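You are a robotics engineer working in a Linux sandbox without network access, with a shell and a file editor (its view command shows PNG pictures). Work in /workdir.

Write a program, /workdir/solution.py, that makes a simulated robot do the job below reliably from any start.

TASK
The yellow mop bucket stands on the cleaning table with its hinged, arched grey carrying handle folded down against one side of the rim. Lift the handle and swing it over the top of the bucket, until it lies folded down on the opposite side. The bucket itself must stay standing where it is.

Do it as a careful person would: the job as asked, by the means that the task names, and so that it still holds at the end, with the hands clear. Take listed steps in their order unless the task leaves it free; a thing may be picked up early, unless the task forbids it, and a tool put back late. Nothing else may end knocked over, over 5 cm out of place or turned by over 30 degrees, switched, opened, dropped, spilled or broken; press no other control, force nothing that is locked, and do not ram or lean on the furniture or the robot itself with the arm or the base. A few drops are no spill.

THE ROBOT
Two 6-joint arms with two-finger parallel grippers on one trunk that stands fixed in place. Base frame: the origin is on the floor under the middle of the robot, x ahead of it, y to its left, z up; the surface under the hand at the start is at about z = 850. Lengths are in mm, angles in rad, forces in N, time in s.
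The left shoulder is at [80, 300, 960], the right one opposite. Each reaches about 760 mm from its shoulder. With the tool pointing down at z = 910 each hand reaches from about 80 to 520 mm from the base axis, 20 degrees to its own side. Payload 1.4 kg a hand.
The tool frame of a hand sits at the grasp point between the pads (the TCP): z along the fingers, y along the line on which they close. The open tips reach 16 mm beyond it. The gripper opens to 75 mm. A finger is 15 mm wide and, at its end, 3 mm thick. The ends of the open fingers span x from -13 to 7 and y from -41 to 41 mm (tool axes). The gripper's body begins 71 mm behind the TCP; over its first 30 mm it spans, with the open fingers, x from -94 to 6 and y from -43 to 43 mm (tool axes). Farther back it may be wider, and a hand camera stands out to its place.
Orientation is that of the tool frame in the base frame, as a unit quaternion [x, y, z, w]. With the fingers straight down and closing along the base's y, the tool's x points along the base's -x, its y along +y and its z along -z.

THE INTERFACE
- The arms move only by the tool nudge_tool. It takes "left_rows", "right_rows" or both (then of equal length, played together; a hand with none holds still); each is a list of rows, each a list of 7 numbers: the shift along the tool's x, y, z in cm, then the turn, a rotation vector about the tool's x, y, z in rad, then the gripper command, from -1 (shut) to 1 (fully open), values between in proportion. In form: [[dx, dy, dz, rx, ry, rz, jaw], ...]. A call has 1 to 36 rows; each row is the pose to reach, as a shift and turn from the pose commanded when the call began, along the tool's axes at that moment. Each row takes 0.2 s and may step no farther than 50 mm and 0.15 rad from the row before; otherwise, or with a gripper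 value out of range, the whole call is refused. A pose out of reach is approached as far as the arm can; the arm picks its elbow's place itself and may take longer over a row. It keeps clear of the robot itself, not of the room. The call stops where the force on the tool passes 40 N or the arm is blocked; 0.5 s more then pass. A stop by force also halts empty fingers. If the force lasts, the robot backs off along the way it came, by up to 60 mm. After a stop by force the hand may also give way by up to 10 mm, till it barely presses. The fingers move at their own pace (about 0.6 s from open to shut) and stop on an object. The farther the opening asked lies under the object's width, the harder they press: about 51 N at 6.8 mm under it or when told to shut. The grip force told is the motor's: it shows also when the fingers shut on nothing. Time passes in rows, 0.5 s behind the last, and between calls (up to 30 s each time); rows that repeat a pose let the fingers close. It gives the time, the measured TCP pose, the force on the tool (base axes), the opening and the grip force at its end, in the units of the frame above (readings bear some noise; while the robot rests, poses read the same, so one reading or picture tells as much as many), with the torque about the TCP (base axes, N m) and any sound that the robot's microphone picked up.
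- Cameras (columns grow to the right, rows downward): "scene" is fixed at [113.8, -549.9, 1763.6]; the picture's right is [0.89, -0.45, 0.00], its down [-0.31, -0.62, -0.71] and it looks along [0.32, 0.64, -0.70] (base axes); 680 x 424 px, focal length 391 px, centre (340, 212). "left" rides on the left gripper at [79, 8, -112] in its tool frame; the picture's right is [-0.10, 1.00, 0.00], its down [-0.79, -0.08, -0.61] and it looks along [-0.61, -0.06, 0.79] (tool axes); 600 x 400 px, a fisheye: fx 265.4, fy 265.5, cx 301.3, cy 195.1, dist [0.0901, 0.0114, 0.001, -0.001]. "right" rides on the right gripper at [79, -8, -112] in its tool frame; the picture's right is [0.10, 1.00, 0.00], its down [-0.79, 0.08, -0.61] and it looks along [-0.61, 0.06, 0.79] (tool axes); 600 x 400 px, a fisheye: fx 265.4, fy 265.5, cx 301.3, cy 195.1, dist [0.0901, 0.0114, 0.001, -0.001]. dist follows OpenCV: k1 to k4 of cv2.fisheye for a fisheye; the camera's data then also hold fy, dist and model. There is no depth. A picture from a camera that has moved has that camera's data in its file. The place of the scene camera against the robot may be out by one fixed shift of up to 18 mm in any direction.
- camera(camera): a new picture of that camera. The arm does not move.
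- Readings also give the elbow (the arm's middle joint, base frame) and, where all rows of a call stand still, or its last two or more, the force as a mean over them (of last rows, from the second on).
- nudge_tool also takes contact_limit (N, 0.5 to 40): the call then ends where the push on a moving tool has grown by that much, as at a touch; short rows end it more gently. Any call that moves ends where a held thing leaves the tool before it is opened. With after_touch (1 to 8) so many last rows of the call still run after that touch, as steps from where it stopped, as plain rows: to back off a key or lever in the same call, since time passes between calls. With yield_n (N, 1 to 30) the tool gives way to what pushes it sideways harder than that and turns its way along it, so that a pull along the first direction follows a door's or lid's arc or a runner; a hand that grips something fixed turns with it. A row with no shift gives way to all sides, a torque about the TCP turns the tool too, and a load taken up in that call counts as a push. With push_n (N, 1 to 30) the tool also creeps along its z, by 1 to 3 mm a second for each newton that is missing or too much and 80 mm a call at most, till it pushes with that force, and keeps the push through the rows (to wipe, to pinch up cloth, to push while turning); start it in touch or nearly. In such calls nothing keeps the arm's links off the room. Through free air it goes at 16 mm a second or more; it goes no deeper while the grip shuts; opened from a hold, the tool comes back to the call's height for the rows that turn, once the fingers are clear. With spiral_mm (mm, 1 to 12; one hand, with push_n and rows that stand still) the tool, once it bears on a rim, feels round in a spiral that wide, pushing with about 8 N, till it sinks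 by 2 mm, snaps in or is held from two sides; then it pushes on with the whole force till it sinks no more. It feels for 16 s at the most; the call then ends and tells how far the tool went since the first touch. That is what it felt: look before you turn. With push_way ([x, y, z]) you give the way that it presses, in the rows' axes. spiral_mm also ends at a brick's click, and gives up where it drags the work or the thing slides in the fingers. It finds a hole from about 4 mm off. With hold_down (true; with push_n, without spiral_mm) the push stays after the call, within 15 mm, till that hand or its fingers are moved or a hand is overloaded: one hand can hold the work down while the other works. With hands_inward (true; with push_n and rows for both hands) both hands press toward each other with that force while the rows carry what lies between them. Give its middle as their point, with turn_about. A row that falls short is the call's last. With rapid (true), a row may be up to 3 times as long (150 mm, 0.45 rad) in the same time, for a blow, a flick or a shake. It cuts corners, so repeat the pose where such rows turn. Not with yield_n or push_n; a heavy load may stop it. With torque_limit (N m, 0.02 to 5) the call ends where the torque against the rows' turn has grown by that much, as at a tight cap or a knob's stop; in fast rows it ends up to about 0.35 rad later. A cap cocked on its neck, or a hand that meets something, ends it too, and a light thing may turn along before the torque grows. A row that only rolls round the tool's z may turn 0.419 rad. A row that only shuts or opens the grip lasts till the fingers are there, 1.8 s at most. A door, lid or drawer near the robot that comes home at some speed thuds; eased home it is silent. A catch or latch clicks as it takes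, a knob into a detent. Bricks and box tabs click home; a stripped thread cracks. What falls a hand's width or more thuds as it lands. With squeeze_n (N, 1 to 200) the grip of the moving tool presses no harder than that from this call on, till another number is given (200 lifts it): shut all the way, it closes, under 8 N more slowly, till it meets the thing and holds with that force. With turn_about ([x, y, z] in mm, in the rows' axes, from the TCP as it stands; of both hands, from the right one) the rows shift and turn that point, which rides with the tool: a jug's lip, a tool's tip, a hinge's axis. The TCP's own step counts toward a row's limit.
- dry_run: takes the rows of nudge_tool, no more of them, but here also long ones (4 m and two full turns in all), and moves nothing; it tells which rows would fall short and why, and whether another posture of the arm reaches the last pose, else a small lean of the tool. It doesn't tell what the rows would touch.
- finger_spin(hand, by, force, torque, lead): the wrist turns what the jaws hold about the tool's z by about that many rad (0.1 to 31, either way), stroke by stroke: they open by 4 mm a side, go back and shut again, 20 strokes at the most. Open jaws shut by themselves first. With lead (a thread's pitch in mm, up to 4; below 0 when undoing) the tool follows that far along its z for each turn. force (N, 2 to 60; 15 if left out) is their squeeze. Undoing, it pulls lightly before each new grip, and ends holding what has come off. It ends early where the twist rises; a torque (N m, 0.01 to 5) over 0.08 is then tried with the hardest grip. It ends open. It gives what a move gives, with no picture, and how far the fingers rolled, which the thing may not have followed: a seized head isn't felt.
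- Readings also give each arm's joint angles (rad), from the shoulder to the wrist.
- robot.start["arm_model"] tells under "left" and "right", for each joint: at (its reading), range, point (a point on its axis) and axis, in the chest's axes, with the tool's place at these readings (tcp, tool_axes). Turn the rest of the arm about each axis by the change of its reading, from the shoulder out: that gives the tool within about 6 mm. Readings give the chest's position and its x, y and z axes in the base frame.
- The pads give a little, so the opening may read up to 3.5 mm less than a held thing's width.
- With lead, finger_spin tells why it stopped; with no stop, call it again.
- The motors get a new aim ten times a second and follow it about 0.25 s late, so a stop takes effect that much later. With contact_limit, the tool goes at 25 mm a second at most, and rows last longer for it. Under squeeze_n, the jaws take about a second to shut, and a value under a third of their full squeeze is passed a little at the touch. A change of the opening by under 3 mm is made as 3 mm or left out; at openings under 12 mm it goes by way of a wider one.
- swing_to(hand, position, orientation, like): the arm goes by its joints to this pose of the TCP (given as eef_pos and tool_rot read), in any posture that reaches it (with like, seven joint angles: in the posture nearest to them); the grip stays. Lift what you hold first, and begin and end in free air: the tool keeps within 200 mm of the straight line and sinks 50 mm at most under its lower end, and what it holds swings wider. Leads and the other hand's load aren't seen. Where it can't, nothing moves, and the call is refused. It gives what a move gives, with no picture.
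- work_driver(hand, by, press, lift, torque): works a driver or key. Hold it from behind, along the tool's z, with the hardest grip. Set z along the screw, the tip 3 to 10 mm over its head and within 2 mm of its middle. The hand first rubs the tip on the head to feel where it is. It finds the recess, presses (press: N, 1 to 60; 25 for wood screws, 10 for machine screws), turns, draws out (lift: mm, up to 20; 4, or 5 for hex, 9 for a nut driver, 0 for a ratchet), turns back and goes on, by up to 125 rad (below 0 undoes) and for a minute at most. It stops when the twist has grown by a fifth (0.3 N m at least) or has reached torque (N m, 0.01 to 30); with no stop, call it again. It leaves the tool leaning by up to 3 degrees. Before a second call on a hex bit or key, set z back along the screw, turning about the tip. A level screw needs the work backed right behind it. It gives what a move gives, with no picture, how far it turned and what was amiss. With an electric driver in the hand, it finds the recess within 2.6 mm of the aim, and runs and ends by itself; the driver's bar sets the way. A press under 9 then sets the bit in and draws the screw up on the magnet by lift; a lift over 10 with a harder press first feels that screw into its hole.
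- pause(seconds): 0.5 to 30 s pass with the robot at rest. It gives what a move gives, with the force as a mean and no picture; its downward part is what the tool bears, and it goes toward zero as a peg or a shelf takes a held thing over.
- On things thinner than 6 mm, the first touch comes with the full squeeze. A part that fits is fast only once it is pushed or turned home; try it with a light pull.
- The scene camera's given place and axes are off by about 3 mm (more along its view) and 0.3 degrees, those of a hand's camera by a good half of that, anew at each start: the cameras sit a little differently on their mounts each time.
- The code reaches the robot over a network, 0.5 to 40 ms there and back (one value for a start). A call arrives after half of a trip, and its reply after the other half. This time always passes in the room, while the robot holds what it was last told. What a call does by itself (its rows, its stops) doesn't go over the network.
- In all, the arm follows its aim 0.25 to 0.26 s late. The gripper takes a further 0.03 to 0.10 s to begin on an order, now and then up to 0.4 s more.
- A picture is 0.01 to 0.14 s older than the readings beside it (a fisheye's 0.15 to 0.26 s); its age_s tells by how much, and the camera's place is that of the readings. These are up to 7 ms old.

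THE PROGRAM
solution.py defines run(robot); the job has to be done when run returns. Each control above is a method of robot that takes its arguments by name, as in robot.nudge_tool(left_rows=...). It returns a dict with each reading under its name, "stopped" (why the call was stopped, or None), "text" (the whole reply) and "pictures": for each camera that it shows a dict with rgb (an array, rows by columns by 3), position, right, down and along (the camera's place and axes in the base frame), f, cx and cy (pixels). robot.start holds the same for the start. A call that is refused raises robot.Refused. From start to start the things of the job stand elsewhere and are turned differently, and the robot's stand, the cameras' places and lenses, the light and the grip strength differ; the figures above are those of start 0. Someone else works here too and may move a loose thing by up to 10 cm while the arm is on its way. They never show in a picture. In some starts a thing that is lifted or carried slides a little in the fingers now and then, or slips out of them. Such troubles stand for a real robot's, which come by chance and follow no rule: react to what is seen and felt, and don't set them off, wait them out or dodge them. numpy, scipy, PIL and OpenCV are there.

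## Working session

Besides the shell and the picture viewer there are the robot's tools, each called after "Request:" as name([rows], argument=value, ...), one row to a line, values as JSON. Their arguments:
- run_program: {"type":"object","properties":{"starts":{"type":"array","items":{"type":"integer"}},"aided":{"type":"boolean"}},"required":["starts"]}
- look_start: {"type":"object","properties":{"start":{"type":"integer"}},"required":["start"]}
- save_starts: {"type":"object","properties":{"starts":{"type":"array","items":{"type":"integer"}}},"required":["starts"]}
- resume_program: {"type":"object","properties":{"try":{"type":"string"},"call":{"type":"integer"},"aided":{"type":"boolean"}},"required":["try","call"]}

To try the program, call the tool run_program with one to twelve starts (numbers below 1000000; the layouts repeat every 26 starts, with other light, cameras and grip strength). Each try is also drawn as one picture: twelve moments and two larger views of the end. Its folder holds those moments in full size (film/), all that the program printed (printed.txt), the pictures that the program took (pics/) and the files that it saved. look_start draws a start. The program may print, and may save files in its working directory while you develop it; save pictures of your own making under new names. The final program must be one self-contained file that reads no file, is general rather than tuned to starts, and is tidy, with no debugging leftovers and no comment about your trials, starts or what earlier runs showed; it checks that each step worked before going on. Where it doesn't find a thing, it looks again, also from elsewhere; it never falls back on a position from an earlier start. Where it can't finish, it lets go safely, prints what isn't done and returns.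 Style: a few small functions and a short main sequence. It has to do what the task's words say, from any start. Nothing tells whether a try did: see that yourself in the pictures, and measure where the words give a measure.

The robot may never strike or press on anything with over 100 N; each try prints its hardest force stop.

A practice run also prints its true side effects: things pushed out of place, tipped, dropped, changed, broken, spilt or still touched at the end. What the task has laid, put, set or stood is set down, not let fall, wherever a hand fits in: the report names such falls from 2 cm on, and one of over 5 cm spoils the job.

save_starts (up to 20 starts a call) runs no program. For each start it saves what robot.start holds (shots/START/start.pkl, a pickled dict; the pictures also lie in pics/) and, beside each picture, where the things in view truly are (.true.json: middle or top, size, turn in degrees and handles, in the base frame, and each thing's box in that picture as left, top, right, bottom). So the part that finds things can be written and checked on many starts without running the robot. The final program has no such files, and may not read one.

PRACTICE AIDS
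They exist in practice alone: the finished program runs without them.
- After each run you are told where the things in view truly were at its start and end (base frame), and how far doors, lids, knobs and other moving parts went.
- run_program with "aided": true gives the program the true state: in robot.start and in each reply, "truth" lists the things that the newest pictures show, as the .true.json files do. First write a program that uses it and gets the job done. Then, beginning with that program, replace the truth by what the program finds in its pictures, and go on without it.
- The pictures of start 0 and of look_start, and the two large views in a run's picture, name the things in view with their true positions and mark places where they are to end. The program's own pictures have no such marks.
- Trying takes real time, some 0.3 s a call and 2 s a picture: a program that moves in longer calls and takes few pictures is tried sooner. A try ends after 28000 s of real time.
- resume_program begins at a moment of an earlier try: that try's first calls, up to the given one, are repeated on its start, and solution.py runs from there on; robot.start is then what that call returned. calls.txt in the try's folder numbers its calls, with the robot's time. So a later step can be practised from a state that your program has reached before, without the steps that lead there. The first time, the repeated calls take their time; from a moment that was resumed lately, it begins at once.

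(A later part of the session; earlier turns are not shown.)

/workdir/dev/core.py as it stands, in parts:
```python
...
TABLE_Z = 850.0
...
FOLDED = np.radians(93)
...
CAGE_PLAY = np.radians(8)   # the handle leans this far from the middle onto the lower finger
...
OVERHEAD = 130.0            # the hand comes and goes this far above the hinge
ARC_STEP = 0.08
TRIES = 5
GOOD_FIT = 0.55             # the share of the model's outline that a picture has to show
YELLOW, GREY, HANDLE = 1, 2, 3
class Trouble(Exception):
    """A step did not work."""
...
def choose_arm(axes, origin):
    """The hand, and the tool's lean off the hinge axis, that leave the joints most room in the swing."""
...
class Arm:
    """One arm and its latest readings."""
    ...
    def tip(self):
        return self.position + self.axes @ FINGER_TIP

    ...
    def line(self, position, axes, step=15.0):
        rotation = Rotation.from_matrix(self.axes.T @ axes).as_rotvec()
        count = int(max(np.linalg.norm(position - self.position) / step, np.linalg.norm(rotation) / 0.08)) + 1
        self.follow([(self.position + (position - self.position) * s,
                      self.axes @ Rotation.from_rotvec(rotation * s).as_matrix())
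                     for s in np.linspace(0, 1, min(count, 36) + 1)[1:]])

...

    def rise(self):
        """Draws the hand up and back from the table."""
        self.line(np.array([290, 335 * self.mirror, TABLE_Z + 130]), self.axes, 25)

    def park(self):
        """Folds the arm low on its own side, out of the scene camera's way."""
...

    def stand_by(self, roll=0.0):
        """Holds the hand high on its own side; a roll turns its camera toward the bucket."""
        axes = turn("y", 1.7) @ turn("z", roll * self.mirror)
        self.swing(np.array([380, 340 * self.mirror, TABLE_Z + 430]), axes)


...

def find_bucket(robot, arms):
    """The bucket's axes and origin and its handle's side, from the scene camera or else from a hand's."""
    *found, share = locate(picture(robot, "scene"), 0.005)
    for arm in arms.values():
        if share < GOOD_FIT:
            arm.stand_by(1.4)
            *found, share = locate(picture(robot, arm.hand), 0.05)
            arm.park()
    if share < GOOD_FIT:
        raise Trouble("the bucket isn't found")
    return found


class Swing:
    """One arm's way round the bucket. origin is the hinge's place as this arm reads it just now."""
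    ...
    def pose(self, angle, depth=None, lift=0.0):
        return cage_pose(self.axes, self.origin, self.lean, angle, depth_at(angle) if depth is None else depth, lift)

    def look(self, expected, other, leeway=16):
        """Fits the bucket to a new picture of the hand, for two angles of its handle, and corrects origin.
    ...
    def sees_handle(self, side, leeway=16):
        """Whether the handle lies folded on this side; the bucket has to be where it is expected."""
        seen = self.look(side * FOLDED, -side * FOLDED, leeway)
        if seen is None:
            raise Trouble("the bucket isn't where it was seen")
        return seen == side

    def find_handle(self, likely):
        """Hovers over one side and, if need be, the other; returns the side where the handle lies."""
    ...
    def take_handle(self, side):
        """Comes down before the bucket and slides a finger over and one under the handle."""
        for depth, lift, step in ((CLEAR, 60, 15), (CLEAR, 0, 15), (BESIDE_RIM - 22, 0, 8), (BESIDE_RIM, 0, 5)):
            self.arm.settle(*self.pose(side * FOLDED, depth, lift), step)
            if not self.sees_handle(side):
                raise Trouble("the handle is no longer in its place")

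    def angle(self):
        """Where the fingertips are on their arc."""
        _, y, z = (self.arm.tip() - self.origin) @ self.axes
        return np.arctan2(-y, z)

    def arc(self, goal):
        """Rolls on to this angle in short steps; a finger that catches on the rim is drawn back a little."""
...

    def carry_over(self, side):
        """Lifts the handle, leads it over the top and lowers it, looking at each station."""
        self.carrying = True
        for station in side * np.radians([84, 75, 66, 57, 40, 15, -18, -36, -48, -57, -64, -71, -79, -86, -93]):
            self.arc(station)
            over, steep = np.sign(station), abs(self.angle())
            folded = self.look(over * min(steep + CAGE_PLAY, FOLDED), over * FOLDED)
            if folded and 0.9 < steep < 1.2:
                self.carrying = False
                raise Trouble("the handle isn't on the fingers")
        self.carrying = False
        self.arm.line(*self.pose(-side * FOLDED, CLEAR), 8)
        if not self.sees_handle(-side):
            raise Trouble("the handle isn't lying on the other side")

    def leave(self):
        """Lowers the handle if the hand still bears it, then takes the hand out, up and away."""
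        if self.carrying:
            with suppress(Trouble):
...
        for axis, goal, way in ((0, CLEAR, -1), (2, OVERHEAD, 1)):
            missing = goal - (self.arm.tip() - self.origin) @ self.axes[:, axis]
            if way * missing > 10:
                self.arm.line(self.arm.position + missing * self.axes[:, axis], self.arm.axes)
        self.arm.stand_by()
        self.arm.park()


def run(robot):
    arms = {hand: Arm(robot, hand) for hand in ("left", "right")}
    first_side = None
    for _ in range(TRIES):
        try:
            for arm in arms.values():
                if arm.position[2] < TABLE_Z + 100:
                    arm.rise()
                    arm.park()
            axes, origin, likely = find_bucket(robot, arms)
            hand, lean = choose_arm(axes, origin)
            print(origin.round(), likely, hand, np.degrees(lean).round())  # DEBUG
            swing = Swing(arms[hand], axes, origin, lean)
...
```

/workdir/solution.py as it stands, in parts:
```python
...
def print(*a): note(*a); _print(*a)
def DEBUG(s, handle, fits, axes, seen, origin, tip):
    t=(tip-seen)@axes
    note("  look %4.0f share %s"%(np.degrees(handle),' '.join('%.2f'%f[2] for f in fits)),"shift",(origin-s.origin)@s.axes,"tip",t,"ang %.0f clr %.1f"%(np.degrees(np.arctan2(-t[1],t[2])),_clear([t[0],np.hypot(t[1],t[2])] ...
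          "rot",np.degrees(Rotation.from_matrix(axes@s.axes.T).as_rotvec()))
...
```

```bash
cd /workdir/dev && python3 - <<'E'
s=open('core.py').read()
a=s.index("    def carry_over(self"); 
s=s[:a]+'''    def carry_over(self, side):
        """Lifts the handle, leads it over the top and lowers it, looking at each station."""
        self.carrying = True
        for station in side * STATIONS:
            self.arc(station)
            over, slant = np.sign(station), abs(self.angle())
            angles = over * min(slant + CAGE_PLAY, FOLDED), over * FOLDED
            folded = self.look(*angles)
            if folded is None and slant > 0.7:
                folded = self.look(*angles, 30)
            if folded and 0.9 < slant < 1.2:
                self.carrying = False
                raise Trouble("the handle isn't on the fingers")
        self.carrying = False

    def let_go(self, side):
        """Slides the fingers off the handle and makes sure that it lies folded on this side."""
        self.arm.line(*self.pose(side * FOLDED, CLEAR), 8)
        if not self.sees_handle(side):
            raise Trouble("the handle isn't lying on the other side")

    def leave(self):
        """Lowers the handle if the hand still bears it, then takes the hand out, up and away."""
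        if self.carrying:
            with suppress(Trouble):
                self.arc(np.copysign(FOLDED, self.angle()))
        for way, goal in ((-self.axes[:, 0], -CLEAR), (self.axes[:, 2], OVERHEAD)):
            missing = goal - (self.arm.tip() - self.origin) @ way
            if missing > 10:
                with suppress(Trouble):
                    self.arm.line(self.arm.position + missing * way, self.arm.axes)
        self.arm.stand_by()
        self.arm.park()


def run(robot):
    arms = {hand: Arm(robot, hand) for hand in ("left", "right")}
    first_side = None
    for _ in range(ATTEMPTS):
        try:
            clear_table(arms)
            axes, origin, likely = find_bucket(robot, arms)
            hand, lean = choose_arm(axes, origin)
            print(origin.round(), likely, hand, np.degrees(lean).round())  # DEBUG
            swing = Swing(arms[hand], axes, origin, lean)
            try:
                side = swing.find_handle(likely)
                first_side = first_side or side
                if side == first_side:
                    swing.take_handle(side)
                    swing.carry_over(side)
                    swing.let_go(-side)
            finally:
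                swing.leave()
            print("The handle lies folded down on the other side.")
            return
        except (Trouble, robot.Refused) as trouble:
            print("Setback:", trouble)
    print("Not done: the handle wasn't seen lying folded down on the other side.")
'''
a=s.index("    def rise("); b=s.index("    def park(")
s=s[:a]+s[b:]
s=s.replace('''def find_bucket(''','''def clear_table(arms):
    """Draws each hand that is still low over the table up and back, and parks its arm."""
    for arm in arms.values():
        if arm.position[2] < TABLE_Z + 100:
            arm.line(np.array([290, 335 * arm.mirror, TABLE_Z + 130]), arm.axes, 25)
            arm.park()


def find_bucket(''')
s=s.replace("ARC_STEP = 0.08\nTRIES = 5\n","STATIONS = np.radians([84, 75, 66, 57, 40, 15, -18, -36, -48, -57, -64, -71, -79, -86, -93])\nARC_STEP = 0.08             # short, since the soft joints stray on longer moves\nATTEMPTS = 5\n")
open('core.py','w').write(s)
E
cat > build.sh <<'E'
#!/bin/sh
grep -v 'DEBUG' /workdir/dev/core.py > /workdir/solution.py
E
sh build.sh; cat ../solution.py; awk 'length>120' ../solution.py; python3 -m pyflakes ../solution.py
```

```text
"""Swing the mop bucket's carrying handle over the top and lay it down on the other side.

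One hand, pointing along the hinge axis, takes the handle loosely between its fingers near the
front hinge and rolls over with it. A model of the bucket is fitted to the scene picture to plan
this, and to the hand's own pictures to keep the fingertips between the rim and the handle's edge.

Bucket frame: origin in the middle of the hinge axis, x along it away from the robot, z up.
The handle's angle is 0 upright and positive toward the robot's right. Lengths are in mm.
"""
from contextlib import suppress

import cv2
import numpy as np
from scipy.ndimage import map_coordinates
from scipy.spatial.transform import Rotation

TABLE_Z = 850.0
HINGE_HEIGHT = 246.0
FOLDED = np.radians(93)
FINGER_TIP = np.array([6.0, 0.0, 15.0])     # in the tool frame
CAGE_RADIUS = 80.0          # of the fingertips, from the hinge axis
CAGE_OPENING = 30.0
CAGE_PLAY = np.radians(8)   # the handle leans this far from the middle onto the lower finger
CLEAR, BESIDE_RIM, DEEP = -210.0, -157.5, -132.0    # the fingertips' x in the bucket frame
OVERHEAD = 130.0            # the hand comes and goes this far above the hinge
STATIONS = np.radians([84, 75, 66, 57, 40, 15, -18, -36, -48, -57, -64, -71, -79, -86, -93])
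ARC_STEP = 0.08             # short, since the soft joints stray on longer moves
ATTEMPTS = 5
GOOD_FIT = 0.55             # the share of the model's outline that a picture has to show
YELLOW, GREY, HANDLE = 1, 2, 3


class Trouble(Exception):
    """A step did not work."""


def turn(axis, angle):
    return Rotation.from_rotvec(np.eye(3)["xyz".index(axis)] * angle).as_matrix()


# ---------------------------------------------------------------- the bucket's shape

def tube(profile, angles, centre=(0, 0, 0)):
    """Grid of points on stacked ellipses, each given as (half length, half width, height)."""
    a, b, z = np.array(profile, float).T[:, :, None]
    return np.stack([a * np.cos(angles), b * np.sin(angles), z + 0 * angles], -1) + centre


def box(centre, half):
    a, b, z = half[0] * 2 ** 0.5, half[1] * 2 ** 0.5, half[2]
    return tube([(0, 0, -z), (a, b, -z), (a, b, z), (0, 0, z)], np.pi * np.arange(0.25, 2.3, 0.5), centre)


def bucket_shape(angle):
    """The bucket, its wringer and (unless the angle is None) its handle, as (grid, label) pairs."""
    full = np.linspace(0, 2 * np.pi, 65)
    foot = -HINGE_HEIGHT
    wall = np.linspace((154.8, 114.4, foot + 4), (176.4, 129.5, 9.3), 14)
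    lip = [(186.8, 136.5, 9.3), (186.8, 136.5, 18.5), (183.6, 133.3, 21.6), (176.4, 129.5, 21.6)]
    body = [(0, 0, foot), (151.2, 110.8, foot), *wall, *lip, *(wall[::-2] - (3, 3, 0)), (0, 0, foot + 3)]
    cone = np.linspace((61, 61, -91), (103.3, 103.3, 38), 6)
    wringer = [(0, 0, -91), *cone, (111, 111, 38), (111, 111, 43), (78, 78, 43), (0, 0, 43)]
    parts = [(tube(body, full), YELLOW), (box((-183.6, 0, 1.2), (6, 16.3, 15.9)), YELLOW),
             (tube(wringer, full[::2], (63, 0, 0)), GREY), (box((180, 0, 30), (15, 22, 10)), GREY)]
    parts += [(box((62.5, y, 31.6), (25.8, 17, 10)), GREY) for y in (109.6, -109.6)]
    if angle is not None:
        band = [(193.7 + 9.8 * np.cos(a), 140.8 + 9.8 * np.cos(a), 4.3 * np.sin(a)) for a in full[::8]]
        parts.append((tube(band, full / 2) @ turn("x", angle + np.pi / 2).T, HANDLE))
    return parts


# ---------------------------------------------------------------- seeing

class View:
    """A picture with its camera and the measures of yellow that the fit needs."""

    def __init__(self, picture):
        self.camera = picture
        self.place = np.array(picture["position"])
        rgb = cv2.GaussianBlur(picture["rgb"].astype(np.float32), (0, 0), 0.8)
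        grey = rgb[(rgb.min(-1) > 70) & (rgb.min(-1) > 0.75 * rgb.max(-1))].mean(0)
        self.rgb = rgb = rgb * (grey.mean() / grey)
        warm = rgb[..., :2].min(-1)
        self.chroma = np.maximum(warm - rgb[..., 2], 0)
        self.yellow = self.chroma / (warm + rgb[..., 2] + 15)
        self.bright = rgb.max(-1)

    def project(self, points):
        c = self.camera
        q = (points - self.place) @ np.array([c["right"], c["down"], c["along"]]).T
        if c.get("model") == "fisheye":
            r = np.linalg.norm(q[..., :2], axis=-1) + 1e-9
            t = np.arctan2(r, q[..., 2])
            scale = t * np.polyval([*c["dist"][::-1], 1], t * t) / r
        else:
            scale = 1 / q[..., 2]
        return q[..., :2] * scale[..., None] * (c["f"], c.get("fy", c["f"])) + (c["cx"], c["cy"])


def sample(image, pixels, order=1, outside=np.nan):
    return map_coordinates(image, [pixels[..., 1], pixels[..., 0]], order=order, cval=outside)


def render(view, shape, axes, origin):
    """A picture of the shape's labels, and the edges along which its surfaces turn away."""
    quads, edges = [], []
    for grid, label in shape:
        grid = grid @ axes.T + origin
        px = view.project(grid)
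        rays = (grid[:-1, :-1] + grid[1:, 1:]) / 2 - view.place
        depth = np.linalg.norm(rays, axis=-1)
        facing = (np.cross(grid[:-1, 1:] - grid[1:, :-1], grid[1:, 1:] - grid[:-1, :-1]) * rays).sum(-1) < 0
        shown = facing & (rays @ view.camera["along"] > 0.3 * depth)
        corners = np.stack([px[:-1, :-1], px[:-1, 1:], px[1:, 1:], px[1:, :-1]], 2)[shown]
        quads += [(d, c, label) for d, c in zip(depth[shown], np.int32(np.round(corners * 16)))]
        for axis, (di, dj) in enumerate([(0, 1), (1, 0)]):
            i, j = np.nonzero(facing != np.roll(facing, 1, axis))
            edges.append((grid[i, j], grid[i + di, j + dj], np.full(len(i), label)))
    labels = np.zeros(view.bright.shape, np.uint8)
    for _, corners, label in sorted(quads, key=lambda quad: -quad[0]):
        cv2.fillConvexPoly(labels, corners, label, shift=4)
    return labels, [np.concatenate(column) for column in zip(*edges)]


def outline(view, shape, axes, origin):
    """Points on the border of the visible yellow, their labels, pixels and normals out of the yellow."""
    labels, (a, b, own) = render(view, shape, axes, origin)
    step = view.project(b) - view.project(a)
    length = np.linalg.norm(step, axis=1) + 1e-9
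    edge, part = np.nonzero(np.arange(8) < np.ceil((length[:, None] - 1.5) / 8))
    along = (part + 0.5) / np.bincount(edge)[edge]
    points, own = a[edge] + along[:, None] * (b - a)[edge], own[edge]
    px, normals = view.project(points), (step[:, ::-1] * (1, -1) / length[:, None])[edge]
    before, behind = (sample(labels, px + s * normals, 0, 255) for s in (-2, 2))
    keep = ((before == YELLOW) != (behind == YELLOW)) & ((before == own) | (behind == own))
    keep &= np.maximum(before, behind) < 255
    normals *= np.where(before == YELLOW, 1, -1)[:, None]
    return points[keep], own[keep], px[keep], normals[keep]


def best_shift(view, px, normals, reach):
    """The shift in the picture that best lays an outline on the yellow's border."""
    mask = cv2.GaussianBlur(np.float32(view.yellow > 0.17), (0, 0), 3)
    steps = np.arange(-reach, reach + 1, 4)
    shifts = np.stack(np.meshgrid(steps, steps), -1).reshape(-1, 1, 2)
    inner, outer = (sample(mask, px + s * normals + shifts, 0, 0) for s in (-5, 5))
    return shifts[(inner - outer).sum(1).argmax(), 0]


def border_offsets(view, px, normals, reach):
    """How far along each normal the yellow ends (nan if it doesn't, or at a black gripper)."""
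    steps = np.arange(-reach - 4, reach + 5.0)
    lines = px[:, None] + steps[:, None] * normals[:, None]
    yellow, chroma, bright = (sample(image, lines) for image in (view.yellow, view.chroma, view.bright))
    drop = chroma[:, 2:-4] - chroma[:, 4:-2]
    before, peak, behind = drop[:, :-2], drop[:, 1:-1], drop[:, 2:]
    inner, outer = yellow[:, 1:-7], yellow[:, 7:-1]
    border = (peak >= before) & (peak > behind) & (inner > outer + 0.13) & (inner > 2 * outer) & (outer < 0.2)
    offsets = steps[4:-4] + 0.5 * (before - behind) / np.minimum(before + behind - 2 * peak, -1e-6)
    nearest = np.arange(len(px)), np.where(border, abs(offsets), np.inf).argmin(1)
    return np.where((border & (bright[:, 7:-1] > 50))[nearest], offsets[nearest], np.nan)


def fit(view, axes, origin, angle, pivot, spread, searches):
    """Moves the model onto the picture; returns its axes, its origin and the share of its outline found.

    spread: the doubt in its turn about the pivot (3 values), its shift (3) and its handle's angle (1).
    searches: the reaches, in pixels, of the coarse searches that come first.
    """
    moved, share = np.zeros(7), 0.0
    stiffness = np.diag(1 / np.square(spread))
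    for step, reach in enumerate([*searches, 20, 14, 10, 8, 6, 4, 4, 3, 3]):
        shape = bucket_shape(None if angle is None else angle + moved[6])
        points, labels, px, normals = outline(view, shape, axes, origin)
        if len(points) < 20:
            return axes, origin, 0.0
        if step < len(searches):
            offsets, scale = normals @ best_shift(view, px, normals, reach), 8.0
            weights = np.full(len(px), scale ** -2)
        else:
            offsets, scale = border_offsets(view, px, normals, reach), reach / 3
            hidden = np.isnan(offsets) & (sample(view.bright, px + 3 * normals) < 60)
            share = (abs(offsets) < 1.2).sum() / max(30, (~hidden).sum())
            weights = np.nan_to_num(scale ** 2 / (scale ** 2 + offsets ** 2) ** 2)
        slopes = np.stack([((view.project(points + 0.1 * e) - px) * normals).sum(1) / 0.1 for e in np.eye(3)], 1)
        swung = np.cross(points - origin, slopes) @ axes[:, 0] * (labels == HANDLE)
        jacobian = np.c_[np.cross(points - pivot, slopes), slopes, swung]
        change = np.linalg.solve(jacobian.T * weights @ jacobian + stiffness,
                                 jacobian.T * weights @ np.nan_to_num(offsets) - stiffness @ moved)
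        rotation = Rotation.from_rotvec(change[:3]).as_matrix()
        axes, origin = rotation @ axes, pivot + rotation @ (origin - pivot) + change[3:6]
        pivot, moved = pivot + change[3:6], moved + change
    return axes, origin, share


def lies_folded(view, axes, origin, side):
    """Whether the handle hides the yellow behind its resting place on this side (1 right, -1 left)."""
    bare, _ = render(view, bucket_shape(None), axes, origin)
    full, _ = render(view, bucket_shape(side * FOLDED), axes, origin)
    strip = cv2.erode(np.uint8((bare == YELLOW) & (full == HANDLE)), np.ones((3, 3))) > 0
    strip &= (view.bright > 50) | (view.yellow > 0.25)
    return (view.yellow[strip] < 0.2).sum() > 0.7 * max(20, strip.sum())


def locate(view, tilt):
    """The bucket's axes and origin, its handle's side and the fit's share, for a camera out by tilt (rad)."""
    middle = np.array([550.0, 0.0, TABLE_Z + HINGE_HEIGHT])
    spread = (tilt, tilt, 0.4, 300, 300, 8 + 300 * tilt, 0.002)
    fits = [fit(view, turn("z", yaw), middle, None, middle, spread, (200, 60, 16))
            for yaw in (-0.7, 0.0, 0.7)]
    axes, origin, _ = max(fits, key=lambda f: f[2])
    near = 1 if axes[:, 1] @ (view.place - origin) < 0 else -1
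    side = near if lies_folded(view, axes, origin, near) else -near
    axes, origin, share = fit(view, axes, origin, side * FOLDED, origin, spread, ())
    return turn("z", np.arctan2(axes[1, 0], axes[0, 0])), np.r_[origin[:2], middle[2]], side, share


# ---------------------------------------------------------------- planning

def joint_angles(hand, position, axes):
    """The arm's joint angles for this TCP pose, and the room (rad) that they leave to their limits."""
    mirror = 1 if hand == "left" else -1
    upper, fore = 264.0, 252.2
    wrist = position - axes @ (44.7, 0, 166) - (60, 300 * mirror, 960)
    heading = np.arctan2(wrist[1], wrist[0])
    wrist, axes = turn("z", -heading) @ wrist, turn("z", -heading) @ axes
    yaw, pitch = np.arcsin(axes[1, 2]), np.arctan2(-axes[2, 2], axes[0, 2])
    roll = np.arctan2(axes[1, 0], axes[1, 1])
    out, up = wrist[0] - 20 - 74.2 * np.cos(pitch), wrist[2] + 74.2 * np.sin(pitch)
    bend = np.arccos(np.clip((out ** 2 + up ** 2 - upper ** 2 - fore ** 2) / (2 * upper * fore), -1, 1))
    rise = np.arctan2(up, out) + np.arctan2(fore * np.sin(bend), upper + fore * np.cos(bend))
    angles = np.array([-mirror * heading, np.pi / 2 - rise, 0, bend + 0.24, pitch + rise - bend - 0.24,
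                       np.pi / 2 + mirror * yaw, -mirror * roll])
    low = np.array([-2.58, -1.53, -9, 0.45, -1.53, 0.04, -2.05])
    high = np.array([3.01, 2.05, 9, 3.05, 1.53, 3.1, 2.05])
    return angles, np.minimum(angles - low, high - angles).min()


def cage_pose(axes, origin, lean, angle, depth, lift=0.0):
    """TCP pose with the fingertips at this depth and a finger on each side of a handle at this angle."""
    tool = axes @ turn("z", lean) @ turn("x", angle) @ turn("y", np.pi / 2)
    tip = origin + axes @ turn("x", angle) @ (depth, 0, CAGE_RADIUS) + (0, 0, lift)
    return tip - tool @ FINGER_TIP, tool


def depth_at(angle):
    """The fingers reach deep round the handle above the bucket, but only up to the rim beside it."""
    return np.interp(abs(angle), np.radians([38, 56]), [DEEP, BESIDE_RIM])


def choose_arm(axes, origin):
    """The hand, and the tool's lean off the hinge axis, that leave the joints most room in the swing."""
    stations = [(angle, depth_at(angle)) for angle in np.linspace(-FOLDED, FOLDED, 13)]
    stations += [(angle, CLEAR, lift) for angle in (-FOLDED, FOLDED) for lift in (0, OVERHEAD)]

    def room(hand, lean):
        return min(joint_angles(hand, *cage_pose(axes, origin, lean, *s))[1] for s in stations)

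    options = [(hand, lean) for hand in ("left", "right") for lean in np.radians(np.arange(-20, 21, 4))]
    hand, lean = max(options, key=lambda option: min(room(*option), 0.3) - 0.5 * abs(option[1]))
    if room(hand, lean) < -0.1:
        raise Trouble("the handle's arc is out of reach")
    return hand, lean


# ---------------------------------------------------------------- moving

class Arm:
    """One arm and its latest readings."""

    def __init__(self, robot, hand):
        self.robot, self.hand, self.mirror = robot, hand, 1 if hand == "left" else -1
        self.take(robot.start)

    def take(self, reply):
        self.position = np.array(reply[self.hand + "_eef_pos"])
        self.axes = Rotation.from_quat(reply[self.hand + "_tool_rot"]).as_matrix()
        if reply["stopped"]:
            raise Trouble(f"the {self.hand} arm was stopped ({reply['stopped']})")

    def tip(self):
        return self.position + self.axes @ FINGER_TIP

    def follow(self, poses):
        """Plays TCP poses, one a row, with the fingers set to the cage's opening."""
        rows = [[*((position - self.position) @ self.axes / 10).tolist(),
                 *Rotation.from_matrix(self.axes.T @ axes).as_rotvec().tolist(), CAGE_OPENING / 37.5 - 1]
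                for position, axes in poses]
        self.take(self.robot.nudge_tool(**{self.hand + "_rows": rows}))

    def line(self, position, axes, step=15.0):
        rotation = Rotation.from_matrix(self.axes.T @ axes).as_rotvec()
        count = int(max(np.linalg.norm(position - self.position) / step, np.linalg.norm(rotation) / 0.08)) + 1
        self.follow([(self.position + (position - self.position) * s,
                      self.axes @ Rotation.from_rotvec(rotation * s).as_matrix())
                     for s in np.linspace(0, 1, min(count, 36) + 1)[1:]])

    def settle(self, position, axes, step=15.0):
        """Goes to a pose and takes out what the soft joints leave over."""
        self.line(position, axes, step)
        for _ in range(5):
            miss = position - self.position
            if np.linalg.norm(miss) < 2:
                return
            self.line(self.position + 0.7 * miss, self.axes)
        if np.linalg.norm(position - self.position) > 7:
            raise Trouble(f"the {self.hand} hand falls short of its aim")

    def swing(self, position, axes):
        """A long move through free air: by the joints, or else in a straight line."""
        try:
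            self.take(self.robot.swing_to(hand=self.hand, position=position.tolist(),
                                          orientation=Rotation.from_matrix(axes).as_quat().tolist(),
                                          like=joint_angles(self.hand, position, axes)[0].tolist()))
        except self.robot.Refused:
            self.line(position, axes)

    def park(self):
        """Folds the arm low on its own side, out of the scene camera's way."""
        heading = turn("z", 0.75 * self.mirror)
        self.swing(heading @ (260, 0, 0) + (60, 300 * self.mirror, TABLE_Z + 180), heading @ turn("y", 1.85))

    def stand_by(self, roll=0.0):
        """Holds the hand high on its own side; a roll turns its camera toward the bucket."""
        axes = turn("y", 1.7) @ turn("z", roll * self.mirror)
        self.swing(np.array([380, 340 * self.mirror, TABLE_Z + 430]), axes)


# ---------------------------------------------------------------- the job

def picture(robot, camera):
    return View(robot.camera(camera=camera)["pictures"][camera])


def clear_table(arms):
    """Draws each hand that is still low over the table up and back, and parks its arm."""
    for arm in arms.values():
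        if arm.position[2] < TABLE_Z + 100:
            arm.line(np.array([290, 335 * arm.mirror, TABLE_Z + 130]), arm.axes, 25)
            arm.park()


def find_bucket(robot, arms):
    """The bucket's axes and origin and its handle's side, from the scene camera or else from a hand's."""
    *found, share = locate(picture(robot, "scene"), 0.005)
    for arm in arms.values():
        if share < GOOD_FIT:
            arm.stand_by(1.4)
            *found, share = locate(picture(robot, arm.hand), 0.05)
            arm.park()
    if share < GOOD_FIT:
        raise Trouble("the bucket isn't found")
    return found


class Swing:
    """One arm's way round the bucket. origin is the hinge's place as this arm reads it just now."""

    def __init__(self, arm, axes, origin, lean):
        self.arm, self.axes, self.origin, self.lean = arm, axes, origin, lean
        self.seen_axes = axes       # as the hand's camera has them, which is some degrees out
        self.carrying = False

    def pose(self, angle, depth=None, lift=0.0):
        return cage_pose(self.axes, self.origin, self.lean, angle, depth_at(angle) if depth is None else depth, lift)

    def look(self, expected, other, leeway=16):
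        """Fits the bucket to a new picture of the hand, for two angles of its handle, and corrects origin.

        Returns the side where the handle lies folded (0 if on neither), or None if nothing fits within leeway.
        """
        view, tip = picture(self.arm.robot, self.arm.hand), self.arm.tip()
        guess = tip + self.seen_axes @ self.axes.T @ (self.origin - tip)
        spread = (0.002 * leeway,) * 3 + (0.3 * leeway,) * 3 + (0.05 if self.carrying else 0.002,)
        fits = [(*fit(view, self.seen_axes, guess, angle, tip, spread, searches), angle)
                for angle in (expected, other) for searches in ((), (2 * leeway, 16))]
        axes, seen, share, angle = max(fits, key=lambda f: f[2] + 0.15 * (f[3] == expected))
        origin = tip + self.axes @ axes.T @ (seen - tip)
        twist = Rotation.from_matrix(axes @ self.axes.T).magnitude()
        if share < GOOD_FIT or np.linalg.norm(origin - self.origin) > leeway or twist > 0.25:
            return None
        self.origin, self.seen_axes = origin, axes
        side = np.sign(angle)
        return side if abs(angle) == FOLDED and lies_folded(view, axes, seen, side) else 0

    def sees_handle(self, side, leeway=16):
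        """Whether the handle lies folded on this side; the bucket has to be where it is expected."""
        seen = self.look(side * FOLDED, -side * FOLDED, leeway)
        if seen is None:
            raise Trouble("the bucket isn't where it was seen")
        return seen == side

    def find_handle(self, likely):
        """Hovers over one side and, if need be, the other; returns the side where the handle lies."""
        for side in (likely, -likely):
            self.arm.stand_by()
            self.arm.swing(*self.pose(side * FOLDED, CLEAR, OVERHEAD))
            if self.sees_handle(side, 50):
                return side
        raise Trouble("the handle isn't found")

    def take_handle(self, side):
        """Comes down before the bucket and slides a finger over and one under the handle."""
        for depth, lift, step in ((CLEAR, 60, 15), (CLEAR, 0, 15), (BESIDE_RIM - 22, 0, 8), (BESIDE_RIM, 0, 5)):
            self.arm.settle(*self.pose(side * FOLDED, depth, lift), step)
            if not self.sees_handle(side):
                raise Trouble("the handle is no longer in its place")

    def angle(self):
        """Where the fingertips are on their arc."""
        _, y, z = (self.arm.tip() - self.origin) @ self.axes
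        return np.arctan2(-y, z)

    def arc(self, goal):
        """Rolls on to this angle in short steps; a finger that catches on the rim is drawn back a little."""
        idle, snags = 0.0, 0
        for _ in range(40):
            angle = self.angle()
            if abs(goal - angle) < 0.03:
                return
            step = np.clip(goal - angle, -ARC_STEP, ARC_STEP)
            self.arm.line(*self.pose(angle + step), 4)
            idle = idle + step if (self.angle() - angle) / step < 0.2 else 0.0
            if abs(idle) > 2.9 * ARC_STEP:
                if snags == 3:
                    break
                self.origin = self.origin - 2.5 * self.axes[:, 0]
                self.arm.line(*self.pose(self.angle() - idle), 4)
                idle, snags = 0.0, snags + 1
        raise Trouble("the hand is held up on its arc")

    def carry_over(self, side):
        """Lifts the handle, leads it over the top and lowers it, looking at each station."""
        self.carrying = True
        for station in side * STATIONS:
            self.arc(station)
            over, slant = np.sign(station), abs(self.angle())
            angles = over * min(slant + CAGE_PLAY, FOLDED), over * FOLDED
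            folded = self.look(*angles)
            if folded is None and slant > 0.7:
                folded = self.look(*angles, 30)
            if folded and 0.9 < slant < 1.2:
                self.carrying = False
                raise Trouble("the handle isn't on the fingers")
        self.carrying = False

    def let_go(self, side):
        """Slides the fingers off the handle and makes sure that it lies folded on this side."""
        self.arm.line(*self.pose(side * FOLDED, CLEAR), 8)
        if not self.sees_handle(side):
            raise Trouble("the handle isn't lying on the other side")

    def leave(self):
        """Lowers the handle if the hand still bears it, then takes the hand out, up and away."""
        if self.carrying:
            with suppress(Trouble):
                self.arc(np.copysign(FOLDED, self.angle()))
        for way, goal in ((-self.axes[:, 0], -CLEAR), (self.axes[:, 2], OVERHEAD)):
            missing = goal - (self.arm.tip() - self.origin) @ way
            if missing > 10:
                with suppress(Trouble):
                    self.arm.line(self.arm.position + missing * way, self.arm.axes)
        self.arm.stand_by()
        self.arm.park()


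def run(robot):
    arms = {hand: Arm(robot, hand) for hand in ("left", "right")}
    first_side = None
    for _ in range(ATTEMPTS):
        try:
            clear_table(arms)
            axes, origin, likely = find_bucket(robot, arms)
            hand, lean = choose_arm(axes, origin)
            swing = Swing(arms[hand], axes, origin, lean)
            try:
                side = swing.find_handle(likely)
                first_side = first_side or side
                if side == first_side:
                    swing.take_handle(side)
                    swing.carry_over(side)
                    swing.let_go(-side)
            finally:
                swing.leave()
            print("The handle lies folded down on the other side.")
            return
        except (Trouble, robot.Refused) as trouble:
            print("Setback:", trouble)
    print("Not done: the handle wasn't seen lying folded down on the other side.")
python3.13: No module named pyflakes
```

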